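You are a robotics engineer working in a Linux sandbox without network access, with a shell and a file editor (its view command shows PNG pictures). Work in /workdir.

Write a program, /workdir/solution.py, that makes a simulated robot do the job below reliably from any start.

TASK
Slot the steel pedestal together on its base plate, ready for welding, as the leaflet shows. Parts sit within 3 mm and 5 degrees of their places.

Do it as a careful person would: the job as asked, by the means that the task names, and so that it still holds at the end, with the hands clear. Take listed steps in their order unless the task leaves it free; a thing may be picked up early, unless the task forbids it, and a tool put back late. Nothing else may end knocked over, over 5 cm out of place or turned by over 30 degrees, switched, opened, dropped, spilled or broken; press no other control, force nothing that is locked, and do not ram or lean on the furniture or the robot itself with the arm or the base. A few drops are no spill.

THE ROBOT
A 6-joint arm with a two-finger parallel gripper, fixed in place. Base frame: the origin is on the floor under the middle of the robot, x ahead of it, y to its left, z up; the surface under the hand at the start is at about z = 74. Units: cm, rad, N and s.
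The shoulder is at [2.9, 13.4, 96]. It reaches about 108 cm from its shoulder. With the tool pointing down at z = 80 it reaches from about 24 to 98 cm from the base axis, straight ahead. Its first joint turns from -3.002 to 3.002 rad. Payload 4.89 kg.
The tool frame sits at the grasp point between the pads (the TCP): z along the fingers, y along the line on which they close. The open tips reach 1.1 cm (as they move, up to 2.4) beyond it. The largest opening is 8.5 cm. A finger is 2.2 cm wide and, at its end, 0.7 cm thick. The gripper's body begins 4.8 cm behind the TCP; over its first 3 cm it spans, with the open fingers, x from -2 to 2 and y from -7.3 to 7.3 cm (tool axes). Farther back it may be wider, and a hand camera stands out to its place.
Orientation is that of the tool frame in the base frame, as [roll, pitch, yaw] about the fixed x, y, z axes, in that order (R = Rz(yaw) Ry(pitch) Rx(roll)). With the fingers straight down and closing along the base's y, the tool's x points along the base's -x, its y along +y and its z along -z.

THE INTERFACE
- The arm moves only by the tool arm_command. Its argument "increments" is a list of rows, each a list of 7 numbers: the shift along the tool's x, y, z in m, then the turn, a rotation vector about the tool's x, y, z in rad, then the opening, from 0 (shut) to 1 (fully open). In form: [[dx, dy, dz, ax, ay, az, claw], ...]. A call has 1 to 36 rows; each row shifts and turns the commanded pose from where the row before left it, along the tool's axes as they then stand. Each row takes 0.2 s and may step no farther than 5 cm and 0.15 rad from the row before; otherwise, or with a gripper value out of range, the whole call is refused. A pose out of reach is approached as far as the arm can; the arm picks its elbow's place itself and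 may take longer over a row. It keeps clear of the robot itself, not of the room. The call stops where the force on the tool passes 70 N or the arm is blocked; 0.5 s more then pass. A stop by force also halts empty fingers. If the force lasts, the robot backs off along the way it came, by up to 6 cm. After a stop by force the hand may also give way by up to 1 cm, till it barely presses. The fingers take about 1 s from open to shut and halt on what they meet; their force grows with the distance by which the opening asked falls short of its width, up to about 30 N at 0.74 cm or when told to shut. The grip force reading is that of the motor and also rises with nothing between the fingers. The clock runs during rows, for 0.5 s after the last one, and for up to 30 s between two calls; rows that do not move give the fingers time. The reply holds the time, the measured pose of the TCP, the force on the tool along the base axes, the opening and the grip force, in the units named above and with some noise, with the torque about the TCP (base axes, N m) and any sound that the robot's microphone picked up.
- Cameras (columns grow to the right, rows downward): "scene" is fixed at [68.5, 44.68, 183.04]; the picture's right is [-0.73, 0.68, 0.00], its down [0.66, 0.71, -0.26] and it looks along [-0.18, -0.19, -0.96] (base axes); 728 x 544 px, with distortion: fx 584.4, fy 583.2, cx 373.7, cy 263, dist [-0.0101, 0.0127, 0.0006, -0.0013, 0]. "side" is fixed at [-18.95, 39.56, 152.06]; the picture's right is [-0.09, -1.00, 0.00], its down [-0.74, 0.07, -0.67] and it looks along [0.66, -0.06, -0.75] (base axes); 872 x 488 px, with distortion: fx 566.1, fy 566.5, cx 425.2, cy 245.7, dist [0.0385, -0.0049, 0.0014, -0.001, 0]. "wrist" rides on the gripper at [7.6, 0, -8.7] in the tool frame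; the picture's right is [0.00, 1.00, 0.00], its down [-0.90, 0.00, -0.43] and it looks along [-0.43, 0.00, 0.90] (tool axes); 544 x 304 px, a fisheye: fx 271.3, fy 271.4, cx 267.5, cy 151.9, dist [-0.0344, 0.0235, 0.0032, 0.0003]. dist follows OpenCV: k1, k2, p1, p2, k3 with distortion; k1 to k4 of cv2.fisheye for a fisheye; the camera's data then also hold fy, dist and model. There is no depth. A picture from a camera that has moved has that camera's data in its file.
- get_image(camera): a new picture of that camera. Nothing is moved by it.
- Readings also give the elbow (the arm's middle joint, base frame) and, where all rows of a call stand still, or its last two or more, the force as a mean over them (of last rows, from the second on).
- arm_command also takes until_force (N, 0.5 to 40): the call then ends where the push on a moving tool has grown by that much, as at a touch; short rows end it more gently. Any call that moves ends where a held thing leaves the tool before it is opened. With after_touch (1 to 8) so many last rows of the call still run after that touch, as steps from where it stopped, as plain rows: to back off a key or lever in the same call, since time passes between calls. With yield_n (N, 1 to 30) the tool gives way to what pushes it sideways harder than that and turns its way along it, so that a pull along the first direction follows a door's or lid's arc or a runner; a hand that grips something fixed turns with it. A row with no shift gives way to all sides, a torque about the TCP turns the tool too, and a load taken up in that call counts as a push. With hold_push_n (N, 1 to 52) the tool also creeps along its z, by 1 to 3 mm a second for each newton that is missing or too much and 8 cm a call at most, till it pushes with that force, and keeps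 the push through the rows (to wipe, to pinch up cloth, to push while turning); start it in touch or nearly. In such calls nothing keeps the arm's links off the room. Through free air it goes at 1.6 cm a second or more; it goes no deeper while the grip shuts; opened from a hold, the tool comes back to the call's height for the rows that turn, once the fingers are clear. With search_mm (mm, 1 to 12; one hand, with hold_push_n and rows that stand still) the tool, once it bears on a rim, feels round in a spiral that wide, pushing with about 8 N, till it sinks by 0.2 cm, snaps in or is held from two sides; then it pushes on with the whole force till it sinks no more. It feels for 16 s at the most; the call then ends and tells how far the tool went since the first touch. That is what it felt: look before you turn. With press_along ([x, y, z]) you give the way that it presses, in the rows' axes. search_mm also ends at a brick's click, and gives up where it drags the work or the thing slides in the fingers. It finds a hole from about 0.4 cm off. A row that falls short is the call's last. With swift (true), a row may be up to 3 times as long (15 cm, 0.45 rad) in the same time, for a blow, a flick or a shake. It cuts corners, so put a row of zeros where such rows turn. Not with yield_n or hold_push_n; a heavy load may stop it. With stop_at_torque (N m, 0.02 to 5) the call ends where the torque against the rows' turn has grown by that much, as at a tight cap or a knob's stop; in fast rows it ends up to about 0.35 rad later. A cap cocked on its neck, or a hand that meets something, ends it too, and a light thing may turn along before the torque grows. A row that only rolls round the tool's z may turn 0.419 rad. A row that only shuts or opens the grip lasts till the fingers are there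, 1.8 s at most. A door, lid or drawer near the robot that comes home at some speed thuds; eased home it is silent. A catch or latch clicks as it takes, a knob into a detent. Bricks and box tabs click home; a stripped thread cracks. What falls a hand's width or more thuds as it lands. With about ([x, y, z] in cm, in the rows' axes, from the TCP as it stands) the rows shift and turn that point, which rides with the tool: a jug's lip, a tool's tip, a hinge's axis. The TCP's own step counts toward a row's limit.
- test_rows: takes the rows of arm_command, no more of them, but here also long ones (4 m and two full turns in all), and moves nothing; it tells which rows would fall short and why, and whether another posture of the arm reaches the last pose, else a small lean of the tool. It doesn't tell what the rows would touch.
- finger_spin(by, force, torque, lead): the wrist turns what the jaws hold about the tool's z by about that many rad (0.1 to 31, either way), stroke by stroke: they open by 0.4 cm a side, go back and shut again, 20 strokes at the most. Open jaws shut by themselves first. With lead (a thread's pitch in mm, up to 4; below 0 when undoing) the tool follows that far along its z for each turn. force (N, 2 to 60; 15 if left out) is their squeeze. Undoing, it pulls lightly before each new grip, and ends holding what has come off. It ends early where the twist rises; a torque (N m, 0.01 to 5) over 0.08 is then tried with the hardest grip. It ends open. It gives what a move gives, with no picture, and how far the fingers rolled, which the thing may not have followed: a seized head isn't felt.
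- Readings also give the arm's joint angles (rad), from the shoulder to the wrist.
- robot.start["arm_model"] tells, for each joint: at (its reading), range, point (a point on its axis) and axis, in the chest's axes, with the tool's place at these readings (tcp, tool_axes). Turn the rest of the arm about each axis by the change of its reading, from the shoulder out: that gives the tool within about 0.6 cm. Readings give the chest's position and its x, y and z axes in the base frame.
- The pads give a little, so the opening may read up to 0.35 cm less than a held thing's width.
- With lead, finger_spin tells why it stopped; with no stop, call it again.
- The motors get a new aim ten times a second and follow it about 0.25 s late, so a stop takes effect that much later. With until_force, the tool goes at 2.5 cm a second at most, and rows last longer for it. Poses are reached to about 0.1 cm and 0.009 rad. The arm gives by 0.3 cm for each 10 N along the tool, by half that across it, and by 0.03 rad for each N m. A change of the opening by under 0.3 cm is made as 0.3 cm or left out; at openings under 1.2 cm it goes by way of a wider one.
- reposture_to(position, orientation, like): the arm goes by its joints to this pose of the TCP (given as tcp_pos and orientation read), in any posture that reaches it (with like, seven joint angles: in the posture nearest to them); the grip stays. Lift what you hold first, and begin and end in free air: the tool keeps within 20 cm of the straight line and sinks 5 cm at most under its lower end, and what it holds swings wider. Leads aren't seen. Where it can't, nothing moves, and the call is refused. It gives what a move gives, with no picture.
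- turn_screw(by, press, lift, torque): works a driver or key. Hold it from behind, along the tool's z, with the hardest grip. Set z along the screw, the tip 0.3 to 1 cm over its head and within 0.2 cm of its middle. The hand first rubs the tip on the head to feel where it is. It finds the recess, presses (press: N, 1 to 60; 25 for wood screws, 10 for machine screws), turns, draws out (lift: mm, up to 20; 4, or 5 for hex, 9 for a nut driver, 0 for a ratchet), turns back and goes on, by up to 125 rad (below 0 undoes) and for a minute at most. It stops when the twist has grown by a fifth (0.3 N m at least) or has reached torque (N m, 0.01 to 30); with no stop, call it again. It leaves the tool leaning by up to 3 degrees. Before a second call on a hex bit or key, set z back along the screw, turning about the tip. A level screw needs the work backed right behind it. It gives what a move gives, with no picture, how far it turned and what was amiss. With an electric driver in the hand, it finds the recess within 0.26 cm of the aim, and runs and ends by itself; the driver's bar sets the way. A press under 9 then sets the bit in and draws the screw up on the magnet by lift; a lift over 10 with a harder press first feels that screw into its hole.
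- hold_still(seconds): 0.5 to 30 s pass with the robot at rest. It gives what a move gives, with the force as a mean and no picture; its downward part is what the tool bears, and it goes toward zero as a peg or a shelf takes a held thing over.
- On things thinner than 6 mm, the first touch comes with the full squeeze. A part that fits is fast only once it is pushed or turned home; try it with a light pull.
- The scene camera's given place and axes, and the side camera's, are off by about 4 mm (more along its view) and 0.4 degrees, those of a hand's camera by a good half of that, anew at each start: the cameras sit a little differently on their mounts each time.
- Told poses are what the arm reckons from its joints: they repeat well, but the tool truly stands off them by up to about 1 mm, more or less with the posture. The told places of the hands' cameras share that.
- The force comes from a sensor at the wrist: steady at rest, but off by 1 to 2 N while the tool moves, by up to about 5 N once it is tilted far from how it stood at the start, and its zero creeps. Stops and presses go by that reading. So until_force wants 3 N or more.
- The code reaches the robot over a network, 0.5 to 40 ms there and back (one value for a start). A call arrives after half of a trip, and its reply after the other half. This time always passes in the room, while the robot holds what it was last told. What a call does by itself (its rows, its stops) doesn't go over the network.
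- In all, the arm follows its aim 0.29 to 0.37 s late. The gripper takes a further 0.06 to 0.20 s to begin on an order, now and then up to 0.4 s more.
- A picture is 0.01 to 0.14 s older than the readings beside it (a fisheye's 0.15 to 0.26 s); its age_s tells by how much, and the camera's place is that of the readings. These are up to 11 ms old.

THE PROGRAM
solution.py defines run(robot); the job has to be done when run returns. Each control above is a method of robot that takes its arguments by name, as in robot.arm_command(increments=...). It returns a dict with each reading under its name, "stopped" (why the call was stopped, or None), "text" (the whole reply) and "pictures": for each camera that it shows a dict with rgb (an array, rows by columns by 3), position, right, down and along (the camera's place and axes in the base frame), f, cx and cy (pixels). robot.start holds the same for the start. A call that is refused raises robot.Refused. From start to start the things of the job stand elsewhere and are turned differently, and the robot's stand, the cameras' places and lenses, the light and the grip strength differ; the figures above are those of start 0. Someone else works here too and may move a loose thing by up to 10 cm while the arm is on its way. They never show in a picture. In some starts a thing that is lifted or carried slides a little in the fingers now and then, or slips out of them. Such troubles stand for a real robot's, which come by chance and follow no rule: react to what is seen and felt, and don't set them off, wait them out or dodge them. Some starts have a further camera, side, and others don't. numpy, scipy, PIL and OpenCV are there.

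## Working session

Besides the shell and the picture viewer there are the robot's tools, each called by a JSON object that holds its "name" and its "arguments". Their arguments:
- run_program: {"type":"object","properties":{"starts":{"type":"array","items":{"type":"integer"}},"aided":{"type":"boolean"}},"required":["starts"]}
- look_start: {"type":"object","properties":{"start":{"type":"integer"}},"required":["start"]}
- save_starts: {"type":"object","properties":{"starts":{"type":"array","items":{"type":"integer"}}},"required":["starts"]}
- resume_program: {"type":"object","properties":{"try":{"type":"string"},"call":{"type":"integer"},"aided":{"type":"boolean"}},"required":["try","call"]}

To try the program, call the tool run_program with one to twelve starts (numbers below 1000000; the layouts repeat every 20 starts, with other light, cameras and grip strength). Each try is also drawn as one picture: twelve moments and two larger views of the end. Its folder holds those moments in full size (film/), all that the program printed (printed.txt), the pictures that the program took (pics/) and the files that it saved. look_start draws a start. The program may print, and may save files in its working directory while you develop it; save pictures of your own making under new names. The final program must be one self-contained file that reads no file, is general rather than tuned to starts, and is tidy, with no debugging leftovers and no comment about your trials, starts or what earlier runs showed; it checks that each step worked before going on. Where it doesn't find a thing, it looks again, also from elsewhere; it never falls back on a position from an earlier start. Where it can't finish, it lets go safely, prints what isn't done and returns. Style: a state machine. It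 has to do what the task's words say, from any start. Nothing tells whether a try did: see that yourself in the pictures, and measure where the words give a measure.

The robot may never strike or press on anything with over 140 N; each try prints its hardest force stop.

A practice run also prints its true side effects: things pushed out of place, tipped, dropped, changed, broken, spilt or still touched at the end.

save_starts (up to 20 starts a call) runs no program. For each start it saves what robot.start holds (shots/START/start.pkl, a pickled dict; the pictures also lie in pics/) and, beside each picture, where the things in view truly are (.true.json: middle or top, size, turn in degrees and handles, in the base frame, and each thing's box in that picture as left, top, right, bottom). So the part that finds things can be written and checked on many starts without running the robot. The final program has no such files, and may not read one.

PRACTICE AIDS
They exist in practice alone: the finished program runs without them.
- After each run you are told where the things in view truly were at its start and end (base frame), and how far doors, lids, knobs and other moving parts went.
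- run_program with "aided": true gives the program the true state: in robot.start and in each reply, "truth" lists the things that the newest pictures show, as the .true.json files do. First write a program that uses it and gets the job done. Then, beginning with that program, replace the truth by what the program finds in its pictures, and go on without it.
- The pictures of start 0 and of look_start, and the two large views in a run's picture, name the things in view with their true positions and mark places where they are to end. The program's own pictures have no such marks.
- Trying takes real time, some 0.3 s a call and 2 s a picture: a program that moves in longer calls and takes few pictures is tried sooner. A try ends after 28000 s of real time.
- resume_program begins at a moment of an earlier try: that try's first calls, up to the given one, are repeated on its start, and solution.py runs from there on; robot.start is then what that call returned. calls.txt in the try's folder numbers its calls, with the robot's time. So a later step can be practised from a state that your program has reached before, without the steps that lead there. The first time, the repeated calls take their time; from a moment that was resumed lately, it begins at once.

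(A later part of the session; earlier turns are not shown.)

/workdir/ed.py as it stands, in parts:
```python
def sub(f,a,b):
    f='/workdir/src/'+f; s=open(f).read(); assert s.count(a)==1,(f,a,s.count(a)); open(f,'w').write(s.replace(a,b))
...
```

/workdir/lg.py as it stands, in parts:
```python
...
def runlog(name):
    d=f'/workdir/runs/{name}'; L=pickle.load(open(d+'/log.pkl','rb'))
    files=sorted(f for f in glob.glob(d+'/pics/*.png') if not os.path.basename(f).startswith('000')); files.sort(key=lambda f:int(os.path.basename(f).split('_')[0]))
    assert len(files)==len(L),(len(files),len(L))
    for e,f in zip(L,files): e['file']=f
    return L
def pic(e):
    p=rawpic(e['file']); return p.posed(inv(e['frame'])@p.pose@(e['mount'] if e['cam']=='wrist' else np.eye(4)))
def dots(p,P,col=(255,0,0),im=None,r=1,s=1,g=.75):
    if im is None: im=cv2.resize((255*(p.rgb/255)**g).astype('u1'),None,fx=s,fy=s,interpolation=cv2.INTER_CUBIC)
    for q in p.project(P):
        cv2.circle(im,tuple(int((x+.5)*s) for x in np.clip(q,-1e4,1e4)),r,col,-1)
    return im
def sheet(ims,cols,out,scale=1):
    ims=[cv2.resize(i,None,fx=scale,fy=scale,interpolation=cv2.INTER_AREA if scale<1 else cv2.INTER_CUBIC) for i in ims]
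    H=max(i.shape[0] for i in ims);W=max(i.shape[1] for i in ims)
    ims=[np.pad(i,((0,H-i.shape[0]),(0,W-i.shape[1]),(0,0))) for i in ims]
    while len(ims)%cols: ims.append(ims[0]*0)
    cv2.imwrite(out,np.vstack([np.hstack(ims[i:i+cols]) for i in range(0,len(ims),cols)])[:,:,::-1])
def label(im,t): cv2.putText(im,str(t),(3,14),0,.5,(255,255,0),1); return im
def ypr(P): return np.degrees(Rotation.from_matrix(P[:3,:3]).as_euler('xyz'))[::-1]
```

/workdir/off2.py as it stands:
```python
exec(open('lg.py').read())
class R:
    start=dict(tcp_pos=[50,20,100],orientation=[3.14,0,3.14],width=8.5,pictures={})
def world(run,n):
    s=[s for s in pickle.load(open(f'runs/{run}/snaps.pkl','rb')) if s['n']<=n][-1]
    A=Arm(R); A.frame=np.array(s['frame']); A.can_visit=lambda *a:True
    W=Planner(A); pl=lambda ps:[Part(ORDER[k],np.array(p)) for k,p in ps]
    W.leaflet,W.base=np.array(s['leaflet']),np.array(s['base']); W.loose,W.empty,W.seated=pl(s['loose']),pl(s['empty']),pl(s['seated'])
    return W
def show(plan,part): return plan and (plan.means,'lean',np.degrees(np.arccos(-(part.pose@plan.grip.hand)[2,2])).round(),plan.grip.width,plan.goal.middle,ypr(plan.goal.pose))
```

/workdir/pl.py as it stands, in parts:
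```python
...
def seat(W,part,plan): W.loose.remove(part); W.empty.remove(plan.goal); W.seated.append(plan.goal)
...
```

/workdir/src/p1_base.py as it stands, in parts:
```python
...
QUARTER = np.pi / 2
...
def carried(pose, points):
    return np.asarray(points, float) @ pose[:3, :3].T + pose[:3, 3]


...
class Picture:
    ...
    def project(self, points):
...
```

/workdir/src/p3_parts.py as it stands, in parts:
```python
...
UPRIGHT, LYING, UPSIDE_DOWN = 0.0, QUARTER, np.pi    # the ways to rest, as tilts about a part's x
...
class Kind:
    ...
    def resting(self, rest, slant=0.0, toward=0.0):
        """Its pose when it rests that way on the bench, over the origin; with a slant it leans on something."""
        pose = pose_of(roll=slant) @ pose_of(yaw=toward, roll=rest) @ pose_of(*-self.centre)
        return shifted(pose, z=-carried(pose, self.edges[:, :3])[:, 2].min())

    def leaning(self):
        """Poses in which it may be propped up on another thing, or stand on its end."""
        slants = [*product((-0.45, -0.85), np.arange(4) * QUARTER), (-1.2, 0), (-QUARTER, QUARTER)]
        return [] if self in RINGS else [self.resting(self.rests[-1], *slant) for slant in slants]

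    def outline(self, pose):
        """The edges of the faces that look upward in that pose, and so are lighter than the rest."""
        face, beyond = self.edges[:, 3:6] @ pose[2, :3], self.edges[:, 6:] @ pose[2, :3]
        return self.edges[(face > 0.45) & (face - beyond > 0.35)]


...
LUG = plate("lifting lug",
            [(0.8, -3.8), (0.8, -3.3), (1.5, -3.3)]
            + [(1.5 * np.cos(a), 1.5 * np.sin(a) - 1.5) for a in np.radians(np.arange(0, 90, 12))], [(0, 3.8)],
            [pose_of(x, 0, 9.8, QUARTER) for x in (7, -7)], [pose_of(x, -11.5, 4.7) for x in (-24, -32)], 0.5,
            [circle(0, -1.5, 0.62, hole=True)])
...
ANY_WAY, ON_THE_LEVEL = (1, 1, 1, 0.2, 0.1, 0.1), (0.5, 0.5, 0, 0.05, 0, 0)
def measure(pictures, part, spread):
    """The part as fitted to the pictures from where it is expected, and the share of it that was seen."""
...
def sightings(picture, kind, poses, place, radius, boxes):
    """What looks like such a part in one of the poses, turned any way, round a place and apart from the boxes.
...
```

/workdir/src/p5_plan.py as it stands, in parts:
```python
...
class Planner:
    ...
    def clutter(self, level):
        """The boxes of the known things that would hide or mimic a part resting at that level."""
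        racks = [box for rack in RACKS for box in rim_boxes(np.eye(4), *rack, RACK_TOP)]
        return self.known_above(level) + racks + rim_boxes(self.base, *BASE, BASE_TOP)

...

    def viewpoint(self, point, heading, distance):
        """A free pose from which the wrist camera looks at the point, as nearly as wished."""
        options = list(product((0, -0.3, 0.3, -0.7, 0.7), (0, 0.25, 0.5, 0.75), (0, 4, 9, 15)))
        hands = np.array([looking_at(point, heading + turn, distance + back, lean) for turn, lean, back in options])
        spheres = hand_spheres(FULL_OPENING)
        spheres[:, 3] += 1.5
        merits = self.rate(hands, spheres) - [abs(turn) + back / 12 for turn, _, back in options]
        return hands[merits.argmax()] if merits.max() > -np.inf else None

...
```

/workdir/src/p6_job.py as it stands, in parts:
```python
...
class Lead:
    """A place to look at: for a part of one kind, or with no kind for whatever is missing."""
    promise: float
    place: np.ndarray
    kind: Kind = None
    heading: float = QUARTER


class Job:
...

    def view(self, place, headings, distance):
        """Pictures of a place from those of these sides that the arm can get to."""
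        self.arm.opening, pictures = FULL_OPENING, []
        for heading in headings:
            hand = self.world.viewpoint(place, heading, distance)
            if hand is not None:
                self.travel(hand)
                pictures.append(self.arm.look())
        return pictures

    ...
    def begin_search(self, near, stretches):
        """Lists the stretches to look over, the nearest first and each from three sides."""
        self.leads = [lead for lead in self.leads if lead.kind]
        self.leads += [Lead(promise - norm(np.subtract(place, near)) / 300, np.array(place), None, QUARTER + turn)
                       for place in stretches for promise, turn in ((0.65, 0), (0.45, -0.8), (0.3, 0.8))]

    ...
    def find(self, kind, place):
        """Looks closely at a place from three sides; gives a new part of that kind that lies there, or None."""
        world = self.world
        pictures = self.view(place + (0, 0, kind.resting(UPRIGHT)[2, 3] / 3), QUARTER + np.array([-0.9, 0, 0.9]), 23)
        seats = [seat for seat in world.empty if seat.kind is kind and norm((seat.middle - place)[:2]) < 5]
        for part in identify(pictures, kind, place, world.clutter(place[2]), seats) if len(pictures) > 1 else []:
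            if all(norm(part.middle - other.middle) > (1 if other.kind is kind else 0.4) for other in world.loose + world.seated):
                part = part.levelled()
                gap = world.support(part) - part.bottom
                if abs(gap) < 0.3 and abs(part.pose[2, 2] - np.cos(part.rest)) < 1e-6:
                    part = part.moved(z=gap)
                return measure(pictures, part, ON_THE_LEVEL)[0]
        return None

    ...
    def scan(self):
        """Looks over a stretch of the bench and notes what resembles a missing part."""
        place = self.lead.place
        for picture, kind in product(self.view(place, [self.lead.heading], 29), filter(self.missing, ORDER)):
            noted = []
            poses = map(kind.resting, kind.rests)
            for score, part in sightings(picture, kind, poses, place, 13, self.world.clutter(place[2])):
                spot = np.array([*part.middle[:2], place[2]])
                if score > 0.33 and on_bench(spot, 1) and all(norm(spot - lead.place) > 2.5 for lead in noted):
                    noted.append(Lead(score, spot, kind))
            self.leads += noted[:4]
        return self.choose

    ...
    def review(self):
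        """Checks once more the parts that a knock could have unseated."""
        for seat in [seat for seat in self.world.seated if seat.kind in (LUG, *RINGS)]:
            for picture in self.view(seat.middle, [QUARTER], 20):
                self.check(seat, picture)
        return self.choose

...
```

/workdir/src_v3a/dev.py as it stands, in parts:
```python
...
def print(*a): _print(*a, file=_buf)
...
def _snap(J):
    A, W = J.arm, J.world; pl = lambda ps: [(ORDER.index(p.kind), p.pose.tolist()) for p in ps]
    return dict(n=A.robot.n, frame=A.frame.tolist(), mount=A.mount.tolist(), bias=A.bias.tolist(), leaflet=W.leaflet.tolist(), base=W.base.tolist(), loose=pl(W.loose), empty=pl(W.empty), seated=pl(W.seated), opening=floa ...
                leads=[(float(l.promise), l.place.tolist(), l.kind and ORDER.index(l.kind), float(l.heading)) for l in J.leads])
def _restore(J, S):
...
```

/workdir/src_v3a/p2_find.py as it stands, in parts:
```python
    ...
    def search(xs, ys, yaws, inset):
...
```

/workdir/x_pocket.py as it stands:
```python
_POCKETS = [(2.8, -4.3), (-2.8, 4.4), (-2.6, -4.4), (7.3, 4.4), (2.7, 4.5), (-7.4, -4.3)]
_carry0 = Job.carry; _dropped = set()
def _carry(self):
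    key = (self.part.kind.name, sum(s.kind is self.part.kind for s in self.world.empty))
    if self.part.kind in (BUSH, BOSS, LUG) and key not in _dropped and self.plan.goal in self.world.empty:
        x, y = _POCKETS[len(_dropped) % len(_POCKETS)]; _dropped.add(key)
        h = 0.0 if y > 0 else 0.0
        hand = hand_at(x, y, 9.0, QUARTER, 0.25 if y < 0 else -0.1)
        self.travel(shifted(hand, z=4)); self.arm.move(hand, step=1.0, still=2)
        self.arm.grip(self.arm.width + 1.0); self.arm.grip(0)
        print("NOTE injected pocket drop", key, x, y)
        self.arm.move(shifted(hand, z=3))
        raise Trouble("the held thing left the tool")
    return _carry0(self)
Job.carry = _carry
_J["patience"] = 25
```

```bash
cd /workdir; grep -v "fit_edges\|sightings\|pic wrist" runs/021_start36/full.txt | cut -c1-220 | head -70
```

```text
     plan ('wide bush [34.67, 23.14, 1.25] ypr [0.9, 0.0, -0.0]', ('', 'pick', '[34.7, 23.1, 3.5] lean 0 twist 5', 'w', 2.5, 'tips', [0.0, 0.0, -1.35], 'to', 'wide bush [2.75, 0.0, 6.85] ypr [20.0, 0.0, 0.0]', '[2.8, -0.
== approach wide bush call 254 t=435.9 w=6.55
== grasp wide bush call 256 t=441.2 w=4.09
   [258] t=444.8 5 at [34.59, 23.14, 3.59] F [-0.6, 0.2, 0.5] M [-0.05, -0.08, 0.02] w 4.09 | None
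   [262] t=454.6  at [2.78, -4.37, 9.43] F [-5.4, -4.8, 12.2] M [0.01, -0.11, 0.0] w 2.48 | None
NOTE injected pocket drop ('wide bush', 2) 2.8 -4.3
trouble: the held thing left the tool
== recover wide bush call 265 t=459.7 w=0.0
== examine  call 267 t=462.6 w=1.01 lead 1.00 [2.8, -4.2, 0.7]
     find ('wide bush', [2.8, -4.2, 0.7], 'wide bush [2.71, -4.31, 2.22] ypr [1.2, -0.0, 90.0]', 'TRUE-exp [0.09, 0.13, 0.09] at [2.8, -4.18, 2.31] yaw 135.0 tilt 90')
     plan ('wide bush [2.71, -4.31, 2.22] ypr [1.2, -0.0, 90.0]', ('drag', 'pick', '[2.7, -4.4, 6.0] lean 17 twist -4', 'w', 0, 'tips', [0.0, 1.55, -0.5], 'to', 'wide bush [2.77, -7.31, 2.22] ypr [1.2, -0.0, 90.0]', '[2.
== approach wide bush call 273 t=470.6 w=8.51
== shove wide bush call 275 t=480.1 w=0.0
   [276] t=481.6  at [2.71, -3.87, 7.42] F [-0.5, 0.5, -0.2] M [-0.09, -0.1, 0.05] w 0.0 | None
   [277] t=485.0 4 at [2.74, -4.22, 6.0] F [-0.5, 0.9, 0.4] M [-0.11, -0.13, 0.04] w 0.0 | r 13: F
   [278] t=486.0  at [2.74, -4.2, 5.99] F [-0.7, 0.8, 2.4] M [-0.12, -0.12, 0.03] w 0.0 | None
   [279] t=487.7 6 at [2.79, -5.53, 5.86] F [-0.7, 0.6, -0.4] M [-0.11, -0.13, 0.04] w 0.0 | r 6: F
   [280] t=489.4  at [2.69, -3.87, 9.64] F [-0.3, 0.6, -1.0] M [-0.12, -0.03, 0.02] w 0.0 | None
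== examine  call 280 t=489.4 w=0.0 lead 1.00 [2.8, -7.3, 1.0]
     find ('wide bush', [2.8, -7.3, 1.0], 'wide bush [2.69, -6.12, 2.22] ypr [3.1, 0.0, 90.0]', 'TRUE-exp [0.1, 0.09, -0.01] at [2.8, -6.02, 2.21] yaw 135.0 tilt 90')
     plan ('wide bush [2.69, -6.12, 2.22] ypr [3.1, 0.0, 90.0]', ('', 'pick', '[2.8, -7.6, 3.6] lean 45 twist -8', 'w', 2.5, 'tips', [-0.0, -0.33, -1.4], 'to', 'wide bush [24.5, -0.5, 2.65] ypr [-10.0, 0.0, 0.0]', '[24.7
== approach wide bush call 287 t=497.6 w=8.51
== grasp wide bush call 289 t=503.7 w=3.17
   [291] t=507.3 5 at [2.73, -7.63, 3.55] F [-1.2, -0.4, 0.3] M [0.04, -0.05, -0.07] w 3.17 | None
== carry wide bush call 293 t=510.5 w=2.48
== set_down wide bush call 294 t=515.3 w=2.48
   [295] t=520.9 4 at [24.72, 0.78, 4.17] F [0.5, 1.5, -0.4] M [-0.23, 0.03, 0.12] w 2.48 | r 25: F
== release wide bush call 295 t=520.9 w=2.48
   [296] t=522.3  at [24.72, 0.78, 4.17] F [0.1, 1.7, -0.9] M [-0.25, 0.0, 0.15] w 3.37 | None
   [297] t=523.8  at [25.22, 3.53, 6.95] F [-0.3, 1.0, -1.3] M [-0.23, 0.0, 0.1] w 3.37 | None
== examine  call 297 t=523.8 w=3.37 lead 1.00 [24.5, -0.5, 1.4]
     find ('wide bush', [24.5, -0.5, 1.4], 'wide bush [24.45, -0.59, 2.65] ypr [-3.0, 0.0, 0.0]', 'TRUE-exp [0.05, 0.15, -0.04] at [24.5, -0.44, 2.61] yaw 136.0 tilt 0')
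     plan ('wide bush [24.45, -0.59, 2.65] ypr [-3.0, 0.0, 0.0]', ('', 'pick', '[24.5, -0.6, 4.9] lean 0 twist -2', 'w', 2.5, 'tips', [0.0, 0.0, -1.35], 'to', 'wide bush [2.75, 0.0, 6.85] ypr [20.0, 0.0, 0.0]', '[2.8, 0.
== approach wide bush call 304 t=533.0 w=8.51
== grasp wide bush call 306 t=539.7 w=3.96
   [311] t=546.5 5 at [24.44, -0.61, 4.94] F [-0.5, 0.2, 0.1] M [-0.04, -0.09, -0.03] w 3.96 | None
== carry wide bush call 313 t=549.8 w=2.48
== insert wide bush call 315 t=553.1 w=2.48
   [320] t=562.2 5 at [3.33, -0.03, 10.04] F [-0.8, 0.3, 0.6] M [-0.09, -0.1, 0.02] w 2.48 | r 20: F
   [325] t=569.2 5 at [2.78, 0.05, 9.15] F [-0.9, 0.1, 0.6] M [-0.08, -0.09, 0.0] w 2.48 | r 10: F
     PROBE wide bush True off [0.03, 0.05, 0.02] touches 1 slide 0.01
== release wide bush call 325 t=569.2 w=2.48
   [326] t=570.7  at [2.78, 0.05, 9.15] F [-0.4, 0.3, 0.6] M [-0.06, -0.05, 0.0] w 3.37 | None
   [327] t=572.4  at [2.78, 0.02, 13.08] F [-0.4, 0.0, -0.5] M [-0.01, -0.08, -0.01] w 3.37 | None
== inspect  call 327 t=572.4 w=3.37
     plan ('wide bush [32.29, -18.47, 1.25] ypr [2.1, 0.0, -0.0]', ('', 'pick', '[32.3, -18.5, 3.5] lean 0 twist -16', 'w', 2.5, 'tips', [0.0, 0.0, -1.35], 'to', 'wide bush [-2.75, 0.0, 6.85] ypr [40.0, 0.0, 0.0]', '[-2.
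== approach wide bush call 330 t=573.6 w=3.37
== grasp wide bush call 332 t=578.6 w=3.96
   [336] t=584.3 5 at [32.24, -18.39, 3.53] F [-0.5, 0.5, 0.0] M [-0.1, -0.09, -0.02] w 3.96 | None
NOTE injected pocket drop ('wide bush', 1) -2.8 4.4
trouble: the held thing left the tool
== recover wide bush call 343 t=599.1 w=0.0
== examine  call 345 t=602.1 w=1.01 lead 1.00 [-2.8, 4.4, 0.7]
     find ('wide bush', [-2.8, 4.4, 0.7], None, 'TRUE-exp [1.36, -0.81, 2.76] at [-1.45, 3.6, 2.21] yaw -46.0 tilt 90')
== examine  call 351 t=609.7 w=8.48 lead 1.00 [32.2, -18.4, -0.0]
     find ('wide bush', [32.2, -18.4, -0.0], None, 'TRUE-exp [-29.44, 18.63, 8.06] at [2.8, 0.2, 6.81] yaw 159.0 tilt 0')
== scan  call 357 t=619.2 w=8.48 lead 0.63 [2.0, 5.0, 0.7]
== scan  call 359 t=624.6 w=8.48 lead 0.63 [0.0, 0.0, 3.5]
== scan  call 361 t=626.5 w=8.48 lead 0.62 [0.0, 0.0, 6.2]
== scan  call 363 t=628.1 w=8.48 lead 0.59 [-20.0, 5.0, 0.7]
== scan  call 365 t=631.0 w=8.48 lead 0.59 [2.0, 21.0, 0.7]
== scan  call 367 t=634.2 w=8.48 lead 0.59 [2.0, -13.0, 0.7]
== scan  call 369 t=637.9 w=8.48 lead 0.57 [-20.0, 21.0, 0.7]
== scan  call 371 t=641.9 w=8.48 lead 0.57 [-20.0, -13.0, 0.7]
== scan  call 373 t=645.5 w=8.48 lead 0.56 [-28.0, 0.0, 6.4]
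== scan  call 375 t=648.6 w=8.48 lead 0.56 [24.0, 5.0, 0.7]
== scan  call 377 t=654.0 w=8.48 lead 0.56 [24.5, 2.0, 5.4]
== scan  call 379 t=656.0 w=8.48 lead 0.54 [24.0, 21.0, 0.7]
== scan  call 381 t=658.9 w=8.48 lead 0.54 [24.0, -13.0, 0.7]
== scan  call 383 t=662.8 w=8.48 lead 0.53 [29.5, -11.0, 2.9]
```

```bash
cd /workdir; cat > q17.py <<'EOF'
exec(open('off2.py').read())
L=runlog('021_start36'); E=[e for e in L if 345<e['n']<=368 and e['n'] not in (353,355,357)]
ims=[label(dots(pic(e),[[-1.45,3.6,2.21]],r=2),e['n']) for e in E][:8]
sheet(ims,3,'v/a.png',1)
EOF
python3 q17.py
```

```text
Traceback (most recent call last):
  File "/workdir/q17.py", line 2, in <module>
    L=runlog('021_start36'); E=[e for e in L if 345<e['n']<=368 and e['n'] not in (353,355,357)]
  File "<string>", line 9, in runlog
AssertionError: (52, 51)
```

View /workdir/v/a.png

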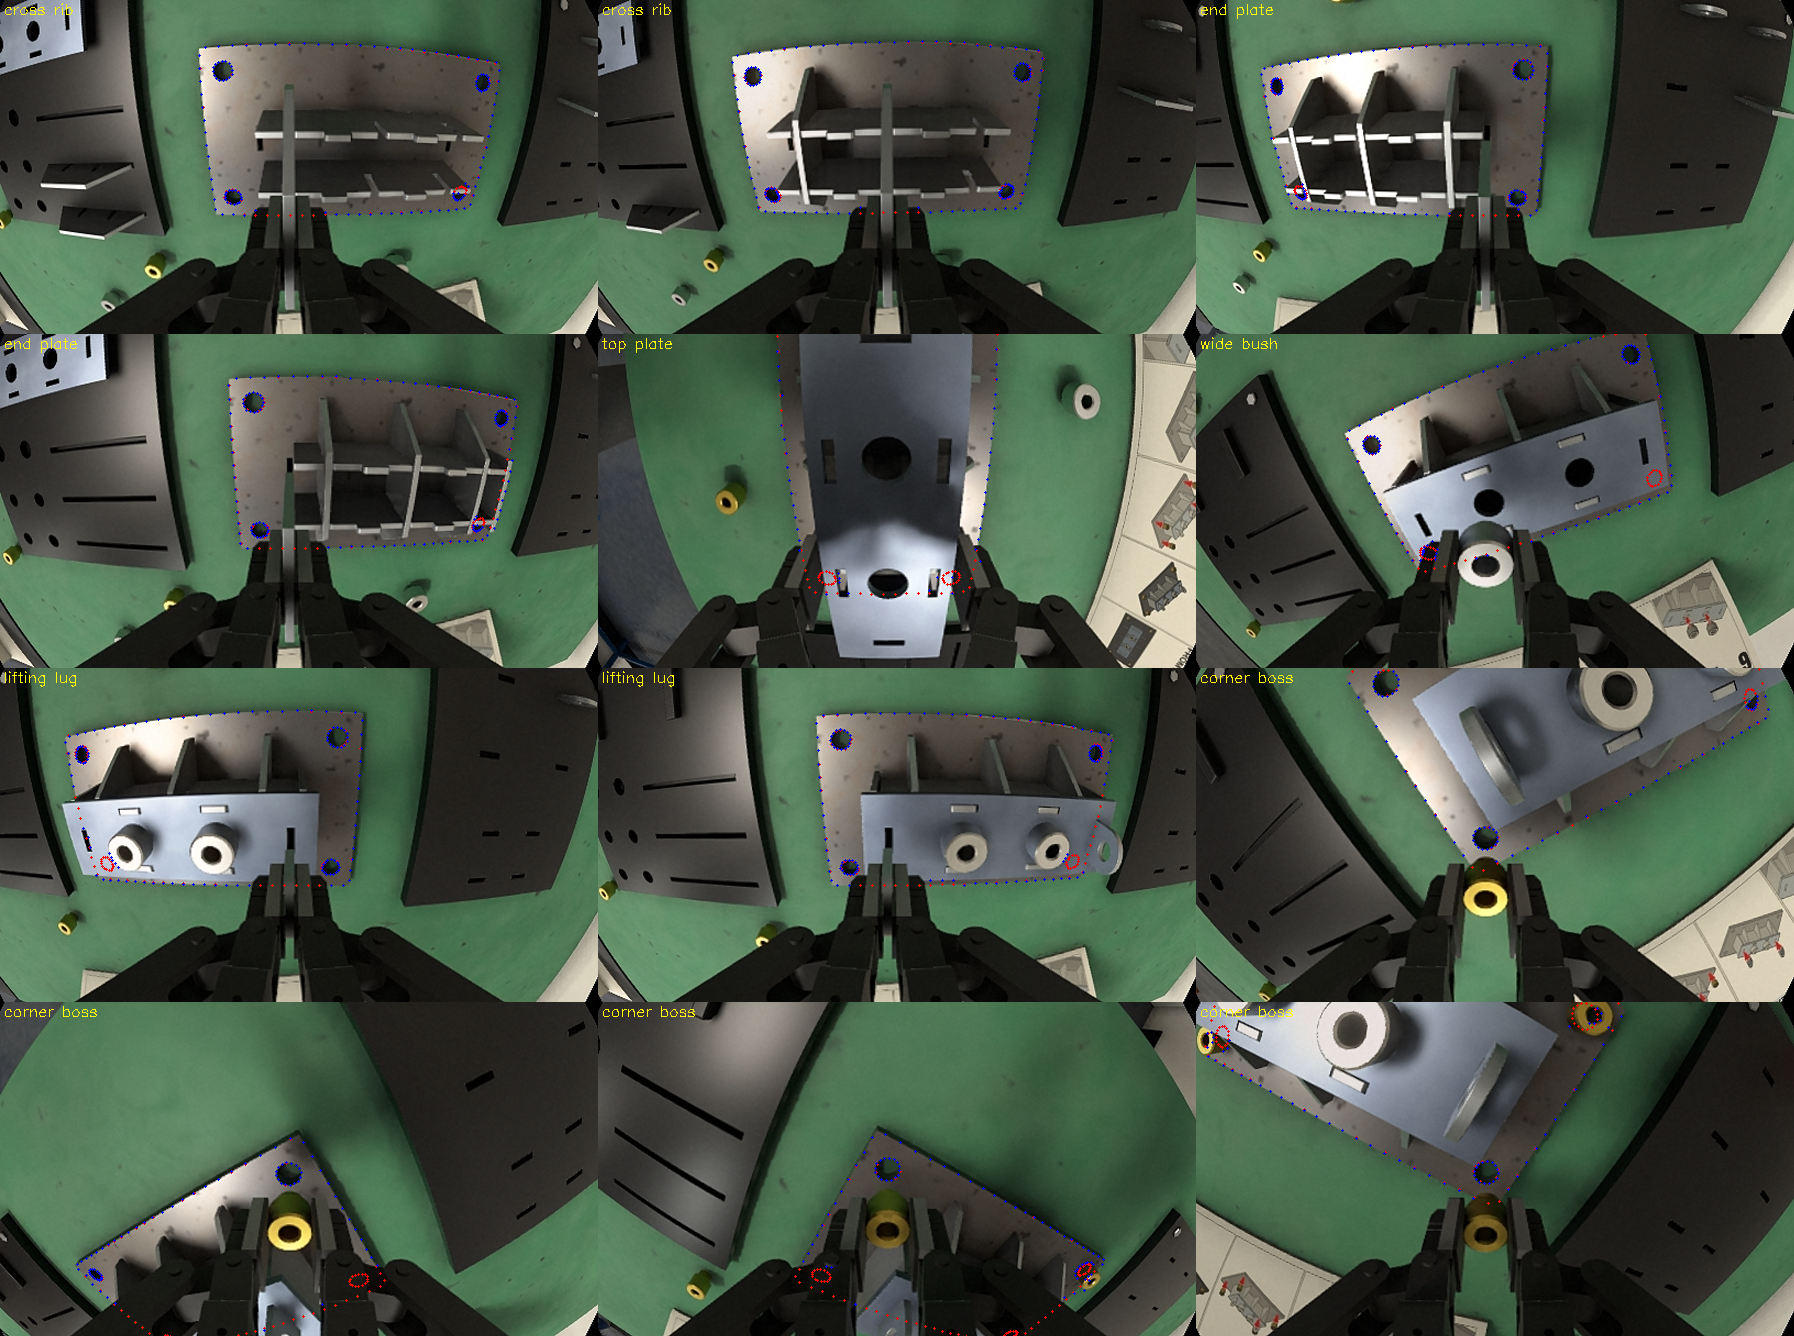

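```bash
cd /workdir; sed -i 's/    assert len(files)==len(L),(len(files),len(L))/    files=files[len(files)-len(L):]/' lg.py; python3 q17.py
```

```text
(no output)
```

View /workdir/v/a.png

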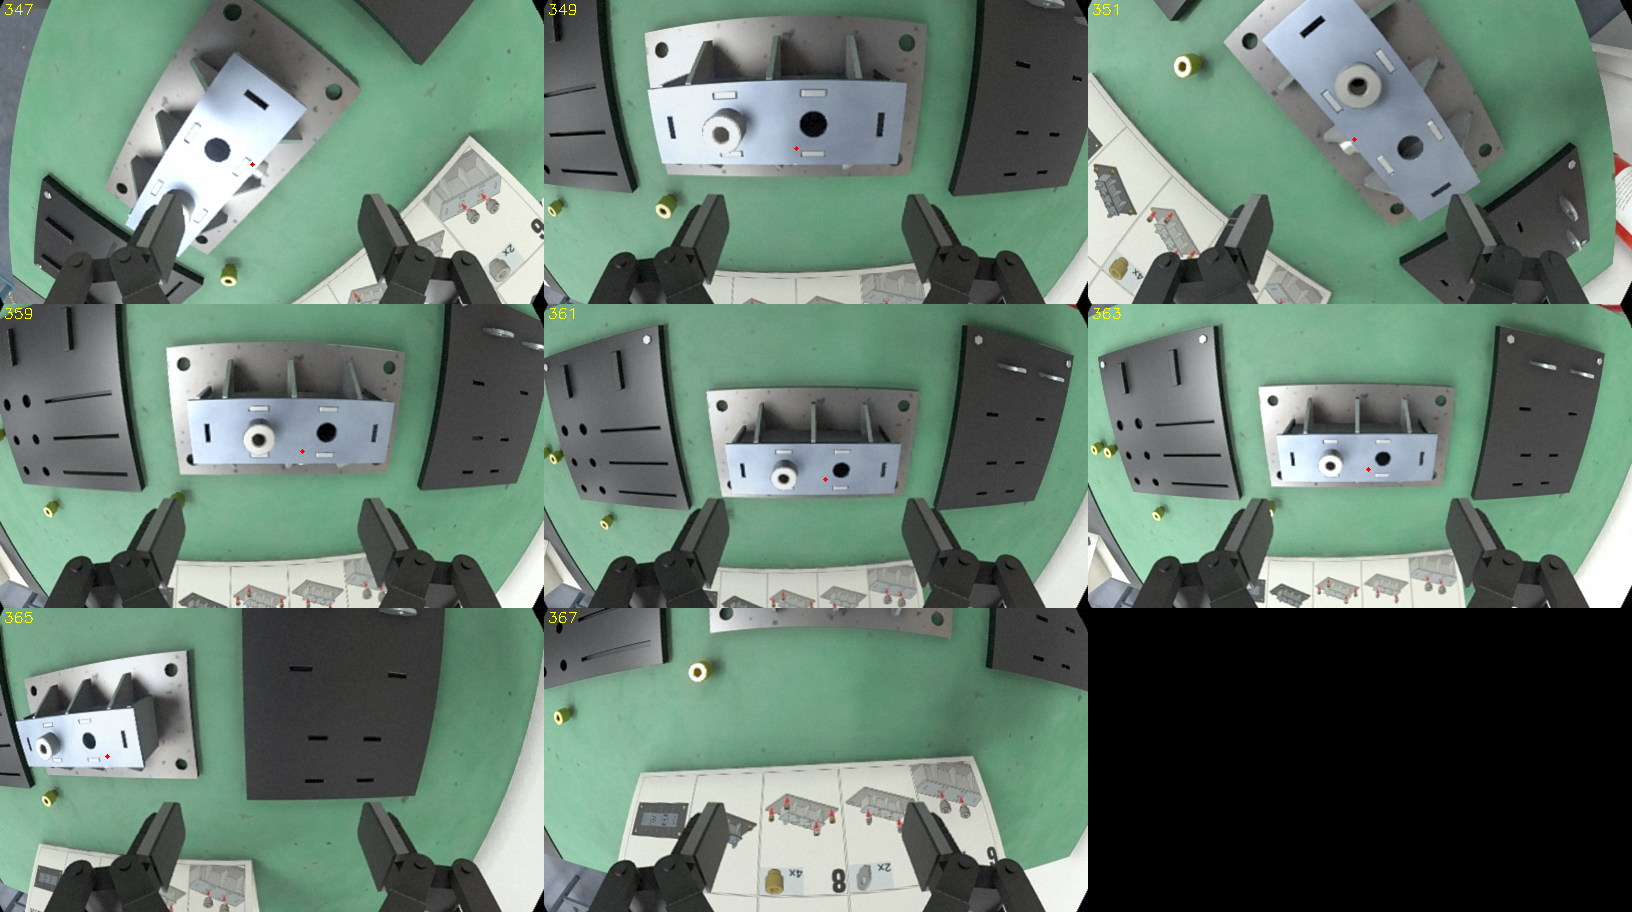

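```bash
cd /workdir; cat > e1.py <<'EOF'
from ed import *
sub('p5_plan.py','''    def viewpoint(self, point, heading, distance):
        """A free pose from which the wrist camera looks at the point, as nearly as wished."""
''','''    def viewpoint(self, point, side, distance):
        """A free pose from which the wrist camera looks at the point, as nearly as wished.

        The side is an angle from the robot's side, or from the back where the pedestal would hide the point.
        """
        hidden = self.seated and abs(point[0]) < 9.5 and 2 < point[1] < 9 and point[2] < 3
        heading = side * 1.2 - QUARTER if hidden else side + QUARTER
''')
sub('p6_job.py','''    heading: float = QUARTER
''','''    side: float = 0.0
''')
sub('p6_job.py','''    def view(self, place, headings, distance):''','''    def view(self, place, sides, distance):''')
sub('p6_job.py','''        for heading in headings:
            hand = self.world.viewpoint(place, heading, distance)''','''        for side in sides:
            hand = self.world.viewpoint(place, side, distance)''')
sub('p6_job.py','''np.array(place), None, QUARTER + turn)
                       for place in stretches for promise, turn in''','''np.array(place), None, side)
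                       for place in stretches for promise, side in''')
sub('p6_job.py','''QUARTER + np.array([-0.9, 0, 0.9]), 23)''','''(-0.9, 0, 0.9), 23)''')
sub('p6_job.py','''[self.lead.heading]''','''[self.lead.side]''')
sub('p6_job.py','''self.view(seat.middle, [QUARTER], 20)''','''self.view(seat.middle, [0], 20)''')
sub('dev.py','''float(l.heading)''','''float(l.side)''')
sub('p5_plan.py','side * 1.2 - QUARTER','side - QUARTER')
EOF
python3 e1.py; python3 mkres.py 021_start36 330; sed -i 's/^_POCKETS = .*/_POCKETS = [(-2.8, 4.4), (-2.6, -4.4), (7.3, 4.4), (2.7, 4.5), (-7.4, -4.3), (2.8, -4.3), (-2.5, 4.6)]/' x_pocket.py;  ./build.sh dev x_pocket.py x_res.py; sed -n '328,331p' runs/021_start36/calls.txt | cut -c1-150
```

```text
resume at call 329 loose 7 seated 9 leads 0
1687 solution.py
328 573.6 s arm_command
329 573.6 s get_image
330 574.5 s test_rows
331 578.6 s arm_command
```

{"name": "resume_program", "arguments": {"try": "021_start36", "call": 329, "aided": true}}

```text
start 36: the program ran to its end; ended at 2003 s after 770 calls; force stops 0; side effects: none; picture: runs/022_start36/film.png
truly, at the start (base frame, cm): long web middle [24.0, 75.0, 77.7], turned -45.0 degrees; long web middle [20.5, 71.4, 77.7], turned -45.0 degrees; cross rib middle [61.2, 37.8, 76.9], turned -45.0 degrees; cross rib middle [57.6, 34.3, 76.9], turned -45.0 degrees; cross rib middle [54.1, 30.8, 76.9], turned -45.0 degrees; end plate middle [12.0, 70.0, 77.4], turned -45.0 degrees; end plate middle [19.1, 62.9, 77.4], turned -45.0 degrees; slotted top plate middle [52.0, 21.6, 76.6], turned -45.0 degrees; wide bush middle [48.7, 14.3, 75.2], turned -60.0 degrees; wide bush middle [79.8, 42.1, 75.2], turned 115.0 degrees; lifting lug middle [8.1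, 64.7, 76.8], turned -45.0 degrees; lifting lug middle [13.8, 59.0, 76.8], turned -45.0 degrees; corner boss middle [73.2, 16.4, 75.2], turned 136.0 degrees; corner boss middle [74.2, 34.2, 75.2], turned -65.0 degrees; corner boss middle [55.7, 48.6, 75.2], turned 152.0 degrees; corner boss middle [70.6, 19.9, 75.2], turned 24.0 degrees
truly, at the end (base frame, cm): long web middle [37.5, 48.8, 77.3], turned -45.0 degrees; long web middle [40.3, 51.7, 77.3], turned -45.0 degrees; cross rib middle [35.0, 54.1, 77.5], turned 45.0 degrees; cross rib middle [38.9, 50.3, 77.5], turned 45.0 degrees; cross rib middle [42.8, 46.3, 77.5], turned 45.0 degrees; end plate middle [44.4, 44.7, 77.0], turned -135.0 degrees; end plate middle [33.4, 55.7, 77.0], turned -135.0 degrees; slotted top plate middle [38.9, 50.2, 80.2], turned -45.0 degrees; wide bush middle [37.0, 52.2, 80.8], turned 39.0 degrees; wide bush middle [40.9, 48.3, 80.8], turned 159.0 degrees; lifting lug middle [8.1, 64.7, 76.8], turned -45.0 degrees; lifting lug middle [56.1, 32.4, 76.9], turned -45.0 degrees; corner boss middle [49.9, 46.6, 75.3], turned 169.0 degrees; corner boss middle [44.4, 49.7, 76.0], turned -45.0 degrees; corner boss middle [35.3, 61.2, 75.3], turned -164.0 degrees; corner boss middle [42.5, 39.2, 75.3], turned -131.0 degrees
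solution.py:1598: UserWarning: Gimbal lock detected. Setting third angle to zero since it is not possible to uniquely determine all angles.
  _wrap("plan", lambda r, a: (_desc(a[1]), r and (r.means if r.means != "grasp" else "", "pick", _hand(a[1].pose @ r.grip.hand), "w", r.grip.width, "tips", _r(r.grip.tips[:3, 3]), "to", _desc(r.goal), _hand(r.goal.pose @ r.grip.hand))), Planner)
END real 988 s; calls 1099 pics 158 left ['lifting lug', 'lifting lug', 'corner boss']
```

```bash
cd /workdir; cat > sm2.py <<'EOF'
import sys,re
for l in open(f'runs/{sys.argv[1]}/full.txt').read().split('\n').__iter__():
    o=None
    if l.startswith(('trouble','NOTE','== put','CRASH','END')): o=l[:80]
    elif l.startswith('     find '):
        m=re.search(r"\('\w+ (\w+)', (\[.*?\]), (?:None|'\w+ \w+ (\[.*?\]) ypr (\[.*?\])'), '(?:TRUE-exp (\[.*?\]) at (\[.*?\]) yaw (\S+) tilt (\d+))?",l); o=f"  find {m[1]} {m[2]} -> "+(f"{m[3]} {m[4]} err {m[5]} tilt {m[8]}" if m[3] else f"None; true {m[6]} tilt {m[8]}")
    elif l.startswith('     plan'):
        m=re.search(r"\('(scoop|shove|drag|)', 'pick', '\[.*?\] lean (\d+).*?'w', (?:np.float64\()?([\d.]+).*'to', '\w+ \w+ (\[.*?\]) ypr \[.*?, .*?, (.*?)\]",l); o=f"  plan {m[1]} lean {m[2]} w {m[3]} to {m[4]} roll {m[5]}" if m else '  NO PLAN'
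    elif l.startswith('== scan'): print('s',end='')
    elif l.startswith('== examine'): print(l.split()[3],end='')
    elif 'PROBE' in l: o=l[:80]
    if o: print(o)
EOF
python3 sm2.py 022_start36 | cut -c1-150
```

```text
  plan  lean 0 w 2.5 to [-2.75, 0.0, 6.85] roll 0.0
NOTE injected pocket drop ('wide bush', 1) -2.8 4.4
trouble: the held thing left the tool
344  find bush [-2.7, 4.4, 0.7] -> None; true [-5.83, 10.95, 1.21] tilt 180
351  find bush [32.2, -18.5, -0.0] -> None; true [2.8, 0.2, 6.81] tilt 0
s359  find bush [-5.6, 11.1, 0.7] -> [-5.87, 10.78, 1.25] [3.0, -0.0, -180.0] err [0.04, 0.17, -0.04] tilt 180
  plan  lean 45 w 2.5 to [-28.0, 4.5, 2.62] roll 180.0
trouble: the part is not between the fingers
374  find bush [-4.5, 10.8, 0.7] -> [0.15, 11.38, 1.25] [-3.0, -0.0, -180.0] err [0.03, 0.2, -0.04] tilt 180
  plan  lean 45 w 2.5 to [0.0, -14.0, 1.22] roll 90.0
391  find bush [0.0, -14.0, 0.0] -> [-0.02, -13.84, 1.22] [-91.6, -0.0, 90.0] err [-0.02, 0.19, 0.09] tilt 90
  plan  lean 45 w 2.5 to [24.5, -0.5, 2.65] roll 0.0
410  find bush [24.5, -0.5, 1.4] -> [24.57, -0.54, 2.65] [-0.1, 0.0, 0.0] err [0.0, 0.17, -0.04] tilt 0
  plan  lean 0 w 2.5 to [-2.75, 0.0, 6.85] roll 0.0
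     PROBE wide bush True off [0.06, 0.02, 0.01] touches 1 slide 0.03
  plan  lean 0 w 0.4 to [-7.0, 0.0, 7.9] roll 0.0
NOTE injected pocket drop ('lifting lug', 2) -2.6 -4.4
trouble: the held thing left the tool
454  find lug [-2.6, -4.5, 0.7] -> [-2.58, -5.12, 2.11] [90.2, 0.0, -0.0] err [-0.0, 0.38, 0.4] tilt 90
  plan  lean 0 w 0.4 to [-7.0, -0.0, 7.9] roll 0.0
== put_aside lifting lug call 480 t=848.7 w=0.4
485  find lug [24.5, -0.5, 1.4] -> [24.41, -0.55, 2.6] [1.8, -0.0, -0.0] err [0.38, 0.11, 0.31] tilt 90
  plan  lean 0 w 0.4 to [7.0, -0.0, 7.9] roll 0.0
== put_aside lifting lug call 508 t=901.0 w=0.4
513  find lug [-28.0, -1.5, 1.4] -> [-27.92, -1.44, 2.43] [-1.7, 0.0, -0.0] err [-0.39, 0.1, 0.48] tilt 90
  plan  lean 0 w 0.4 to [-7.0, 0.0, 7.9] roll 0.0
== put_aside lifting lug call 536 t=953.1 w=0.4
541  find lug [24.5, -0.5, 1.4] -> [24.39, -0.41, 2.5] [2.1, -0.0, -0.0] err [0.4, 0.12, 0.41] tilt 90
  plan  lean 0 w 0.4 to [7.0, -0.0, 7.9] roll 0.0
== put_aside lifting lug call 564 t=1006.4 w=0.4
569  find lug [-28.0, -1.5, 1.4] -> [-28.1, -1.34, 2.47] [178.6, -0.0, 0.0] err [-0.36, 0.13, 0.44] tilt 90
  plan  lean 0 w 0.4 to [-7.0, -0.0, 7.9] roll 0.0
== put_aside lifting lug call 592 t=1058.1 w=0.4
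597  find lug [24.5, -0.5, 1.4] -> [24.4, -0.52, 2.58] [2.8, -0.0, -0.0] err [0.38, 0.22, 0.33] tilt 90
  plan  lean 0 w 0.4 to [7.0, -0.0, 7.9] roll 0.0
== put_aside lifting lug call 617 t=1107.7 w=0.4
622  find lug [-28.0, -1.5, 1.4] -> [-28.14, -1.68, 2.62] [178.6, -0.0, 0.0] err [-0.31, 0.18, 0.29] tilt 90
  plan  lean 0 w 0.4 to [-7.0, -0.0, 7.9] roll 0.0
== put_aside lifting lug call 644 t=1159.1 w=0.4
649  find lug [24.5, -0.5, 1.4] -> [24.31, -0.47, 2.51] [2.3, -0.0, -0.0] err [0.41, 0.1, 0.4] tilt 90
  plan  lean 0 w 0.4 to [7.0, -0.0, 7.9] roll 0.0
== put_aside lifting lug call 671 t=1210.3 w=0.4
676  find lug [-28.0, -1.5, 1.4] -> [-28.0, -1.45, 2.47] [179.0, -0.0, 0.0] err [-0.32, 0.1, 0.44] tilt 90
  plan  lean 0 w 0.4 to [-7.0, -0.0, 7.9] roll 0.0
== put_aside lifting lug call 698 t=1261.8 w=0.4
703  find lug [24.5, -0.5, 1.4] -> [24.54, -0.55, 2.5] [3.2, -0.0, -0.0] err [0.39, 0.11, 0.41] tilt 90
  plan  lean 0 w 0.4 to [7.0, -0.0, 7.9] roll 0.0
== put_aside lifting lug call 729 t=1317.3 w=0.4
734  find lug [-28.0, -1.5, 1.4] -> [-28.11, -1.46, 2.51] [178.5, -0.0, 0.0] err [-0.35, 0.11, 0.4] tilt 90
  plan  lean 0 w 0.4 to [-7.0, -0.0, 7.9] roll 0.0
== put_aside lifting lug call 758 t=1370.9 w=0.4
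763  find lug [24.5, -0.5, 1.4] -> [24.45, -0.53, 2.55] [2.9, -0.0, -0.0] err [0.41, 0.16, 0.36] tilt 90
  plan  lean 0 w 0.4 to [7.0, -0.0, 7.9] roll 0.0
== put_aside lifting lug call 786 t=1423.4 w=0.4
791  find lug [-28.0, -1.5, 1.4] -> [-28.09, -1.43, 2.52] [178.6, -0.0, 0.0] err [-0.3, 0.15, 0.39] tilt 90
  plan  lean 0 w 0.4 to [-7.0, -0.0, 7.9] roll 0.0
== put_aside lifting lug call 815 t=1477.0 w=0.4
820  find lug [24.5, -0.5, 1.4] -> [24.42, -0.43, 2.45] [2.1, -0.0, -0.0] err [0.37, 0.13, 0.46] tilt 90
  plan  lean 0 w 0.4 to [7.0, -0.0, 7.9] roll 0.0
== put_aside lifting lug call 840 t=1526.1 w=0.4
845  find lug [-28.0, -1.5, 1.4] -> [-28.09, -1.51, 2.54] [178.3, -0.0, 0.0] err [-0.3, 0.09, 0.37] tilt 90
  plan  lean 0 w 0.4 to [-7.0, -0.0, 7.9] roll 0.0
== put_aside lifting lug call 865 t=1575.6 w=0.4
870  find lug [24.5, -0.5, 1.4] -> [24.43, -0.44, 2.63] [2.4, -0.0, -0.0] err [0.36, 0.14, 0.28] tilt 90
  plan  lean 0 w 2.0 to [10.3, 5.2, 1.35] roll 0.0
NOTE injected pocket drop ('corner boss', 4) 7.3 4.4
trouble: the held thing left the tool
891  find boss [7.2, 4.4, 0.7] -> [7.1, 6.61, 1.97] [-172.6, -0.0, 90.0] err [-0.06, 0.09, 0.04] tilt 91
  plan  lean 46 w 2.0 to [0.0, -14.0, 1.25] roll 0.0
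909  find boss [0.0, -14.0, 0.0] -> [0.08, -13.96, 1.25] [2.8, -0.0, -0.0] err [0.02, 0.16, -0.04] tilt 0
  plan  lean 0 w 2.0 to [-10.3, 5.2, 1.35] roll 0.0
     PROBE corner boss True off [0.11, -0.05, -0.03] touches 5 slide -0.02
  plan  lean 0 w 2.0 to [10.3, 5.2, 1.35] roll 0.0
NOTE injected pocket drop ('corner boss', 3) 2.7 4.5
trouble: the held thing left the tool
964  find boss [2.7, 4.5, 0.7] -> [3.55, 3.61, 1.97] [-1.5, 0.0, 90.0] err [-0.05, -0.02, 0.04] tilt 90
  NO PLAN
  plan  lean 0 w 2.0 to [10.3, 5.2, 1.35] roll 0.0
     PROBE corner boss True off [0.02, -0.06, -0.01] touches 1 slide -0.01
  NO PLAN
  plan  lean 0 w 2.0 to [-10.3, -5.2, 1.35] roll 0.0
NOTE injected pocket drop ('corner boss', 2) -7.4 -4.3
trouble: the held thing left the tool
1007  find boss [-7.4, -4.2, 0.7] -> [-7.43, -4.81, 1.97] [24.7, 0.0, 90.0] err [-0.03, 0.14, 0.04] tilt 90
  plan drag lean 0 w 0 to [-11.97, -6.9, 1.97] roll 90.0
1020  find boss [-12.0, -6.9, 1.0] -> [-8.57, -5.32, 1.97] [23.7, -0.0, 90.0] err [-0.02, 0.08, 0.04] tilt 90
  plan  lean 46 w 2.0 to [0.0, -14.0, 1.25] roll 0.0
1037  find boss [0.0, -14.0, 0.0] -> [0.01, -14.06, 1.25] [2.1, -0.0, -0.0] err [0.02, 0.19, -0.04] tilt 0
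  plan  lean 0 w 2.0 to [10.3, -5.2, 1.35] roll 0.0
     PROBE corner boss True off [0.02, -0.14, -0.01] touches 6 slide -0.01
  NO PLAN
END real 988 s; calls 1099 pics 158 left ['lifting lug', 'lifting lug', 'corner 
```

```bash
cd /workdir; cat > q18.py <<'EOF'
exec(open('off2.py').read())
import time
run='022_start36'; L=runlog(run)
for n0,place in ((454,(-2.6,-4.5,.7)),(485,(24.5,-.5,1.4)),(513,(-28,-1.5,1.4))):
    E=[e for e in L if e['n']>n0][:3]; P=[pic(e) for e in E]; W=world(run,n0); place=np.array(place); boxes=W.clutter(place[2]); kind=LUG
    ims=[]
    for name,poses,pp,cnt in [('up',[kind.resting(0)],P,4),('flat',[kind.resting(LYING)],P,4),('lean',kind.leaning(),P[1:2],10),('side',kind.leaning()[-1:],P,4)]:
        t=time.time()
        seen=sorted([s for p in pp for s in sightings(p,kind,poses,place,4.5,boxes)],key=lambda s:-s[0])[:cnt]
        fits=sorted([(*measure(P,s[1],ANY_WAY),s[0]) for s in seen],key=lambda f:-f[1])
        print(n0,name,round(time.time()-t,1),[(round(f[1],2),round(float(f[2]),2),round(f[0].bottom,2),ypr(f[0].pose).round().tolist()) for f in fits[:3]])
    if n0==485:
        f=fits[0][0]
        for p in P:
            im=dots(p,carried(f.pose,kind.outline(f.pose)[:,:3]),s=4,r=1); c=(p.project(f.middle)*4).astype(int); ims.append(im[c[1]-150:c[1]+150,c[0]-150:c[0]+150])
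        sheet(ims,3,'v/a.png')
EOF
python3 q18.py 2>&1 | grep -v Warn | sed 's/np.float64//g'
```

```text
454 up 0.4 [((0.8), 0.73, (0.21), [90.0, 0.0, -0.0]), ((0.8), 0.58, (0.21), [91.0, -0.0, -1.0]), ((0.7), 0.63, (0.28), [90.0, 0.0, -0.0])]
454 flat 0.4 [((0.28), 0.27, (0.16), [-100.0, -1.0, 91.0]), ((0.25), 0.24, (0.19), [-134.0, 1.0, 92.0]), ((0.22), 0.25, (0.19), [-69.0, 0.0, 90.0])]
454 lean 1.0 [((0.68), 0.3, (0.41), [93.0, 2.0, 21.0]), ((0.66), 0.62, (0.88), [82.0, 87.0, -8.0]), ((0.56), 0.59, (0.41), [-91.0, 0.0, 21.0])]
454 side 0.4 [((0.85), 0.48, (0.95), [-6.0, 89.0, 84.0]), ((0.66), 0.62, (0.88), [82.0, 87.0, -8.0]), ((0.65), 0.51, (0.84), [86.0, 85.0, -5.0])]
485 up 0.4 [((0.83), 0.62, (0.7), [3.0, -0.0, -1.0]), ((0.82), 0.75, (0.66), [3.0, -0.0, -1.0]), ((0.82), 0.51, (0.65), [2.0, 0.0, -1.0])]
485 flat 0.4 [((0.27), 0.41, (1.88), [-159.0, -1.0, 87.0]), ((0.22), 0.39, (1.26), [162.0, 4.0, 91.0]), ((0.21), 0.36, (1.54), [-163.0, 1.0, 92.0])]
485 lean 1.1 [((0.91), 0.77, (1.37), [-149.0, 89.0, 31.0]), ((0.87), 0.86, (1.0), [1.0, -0.0, 18.0]), ((0.51), 0.53, (1.36), [0.0, -0.0, 27.0])]
485 side 0.4 [((0.91), 0.77, (1.37), [-149.0, 89.0, 31.0]), ((0.91), 0.64, (1.37), [-149.0, 89.0, 31.0]), ((0.91), 0.43, (1.37), [-148.0, 89.0, 31.0])]
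513 up 0.3 [((0.84), 0.76, (0.53), [-2.0, -0.0, -2.0]), ((0.84), 0.61, (0.53), [-2.0, -0.0, -1.0]), ((0.82), 0.5, (0.64), [-3.0, 0.0, -1.0])]
513 flat 0.4 [((0.16), 0.28, (1.74), [-134.0, -1.0, 90.0]), ((0.13), 0.3, (1.35), [72.0, -2.0, 92.0]), ((0.12), 0.3, (1.69), [163.0, 0.0, 90.0])]
513 lean 0.8 [((0.93), 0.76, (1.31), [-119.0, 89.0, -119.0]), ((0.86), 0.86, (0.88), [-1.0, 0.0, 18.0]), ((0.3), 0.37, (2.13), [-165.0, 86.0, 33.0])]
513 side 0.4 [((0.93), 0.76, (1.31), [-119.0, 89.0, -119.0]), ((0.93), 0.55, (1.31), [-119.0, 89.0, -119.0]), ((0.65), 0.62, (1.37), [-20.0, 89.0, 164.0])]
```

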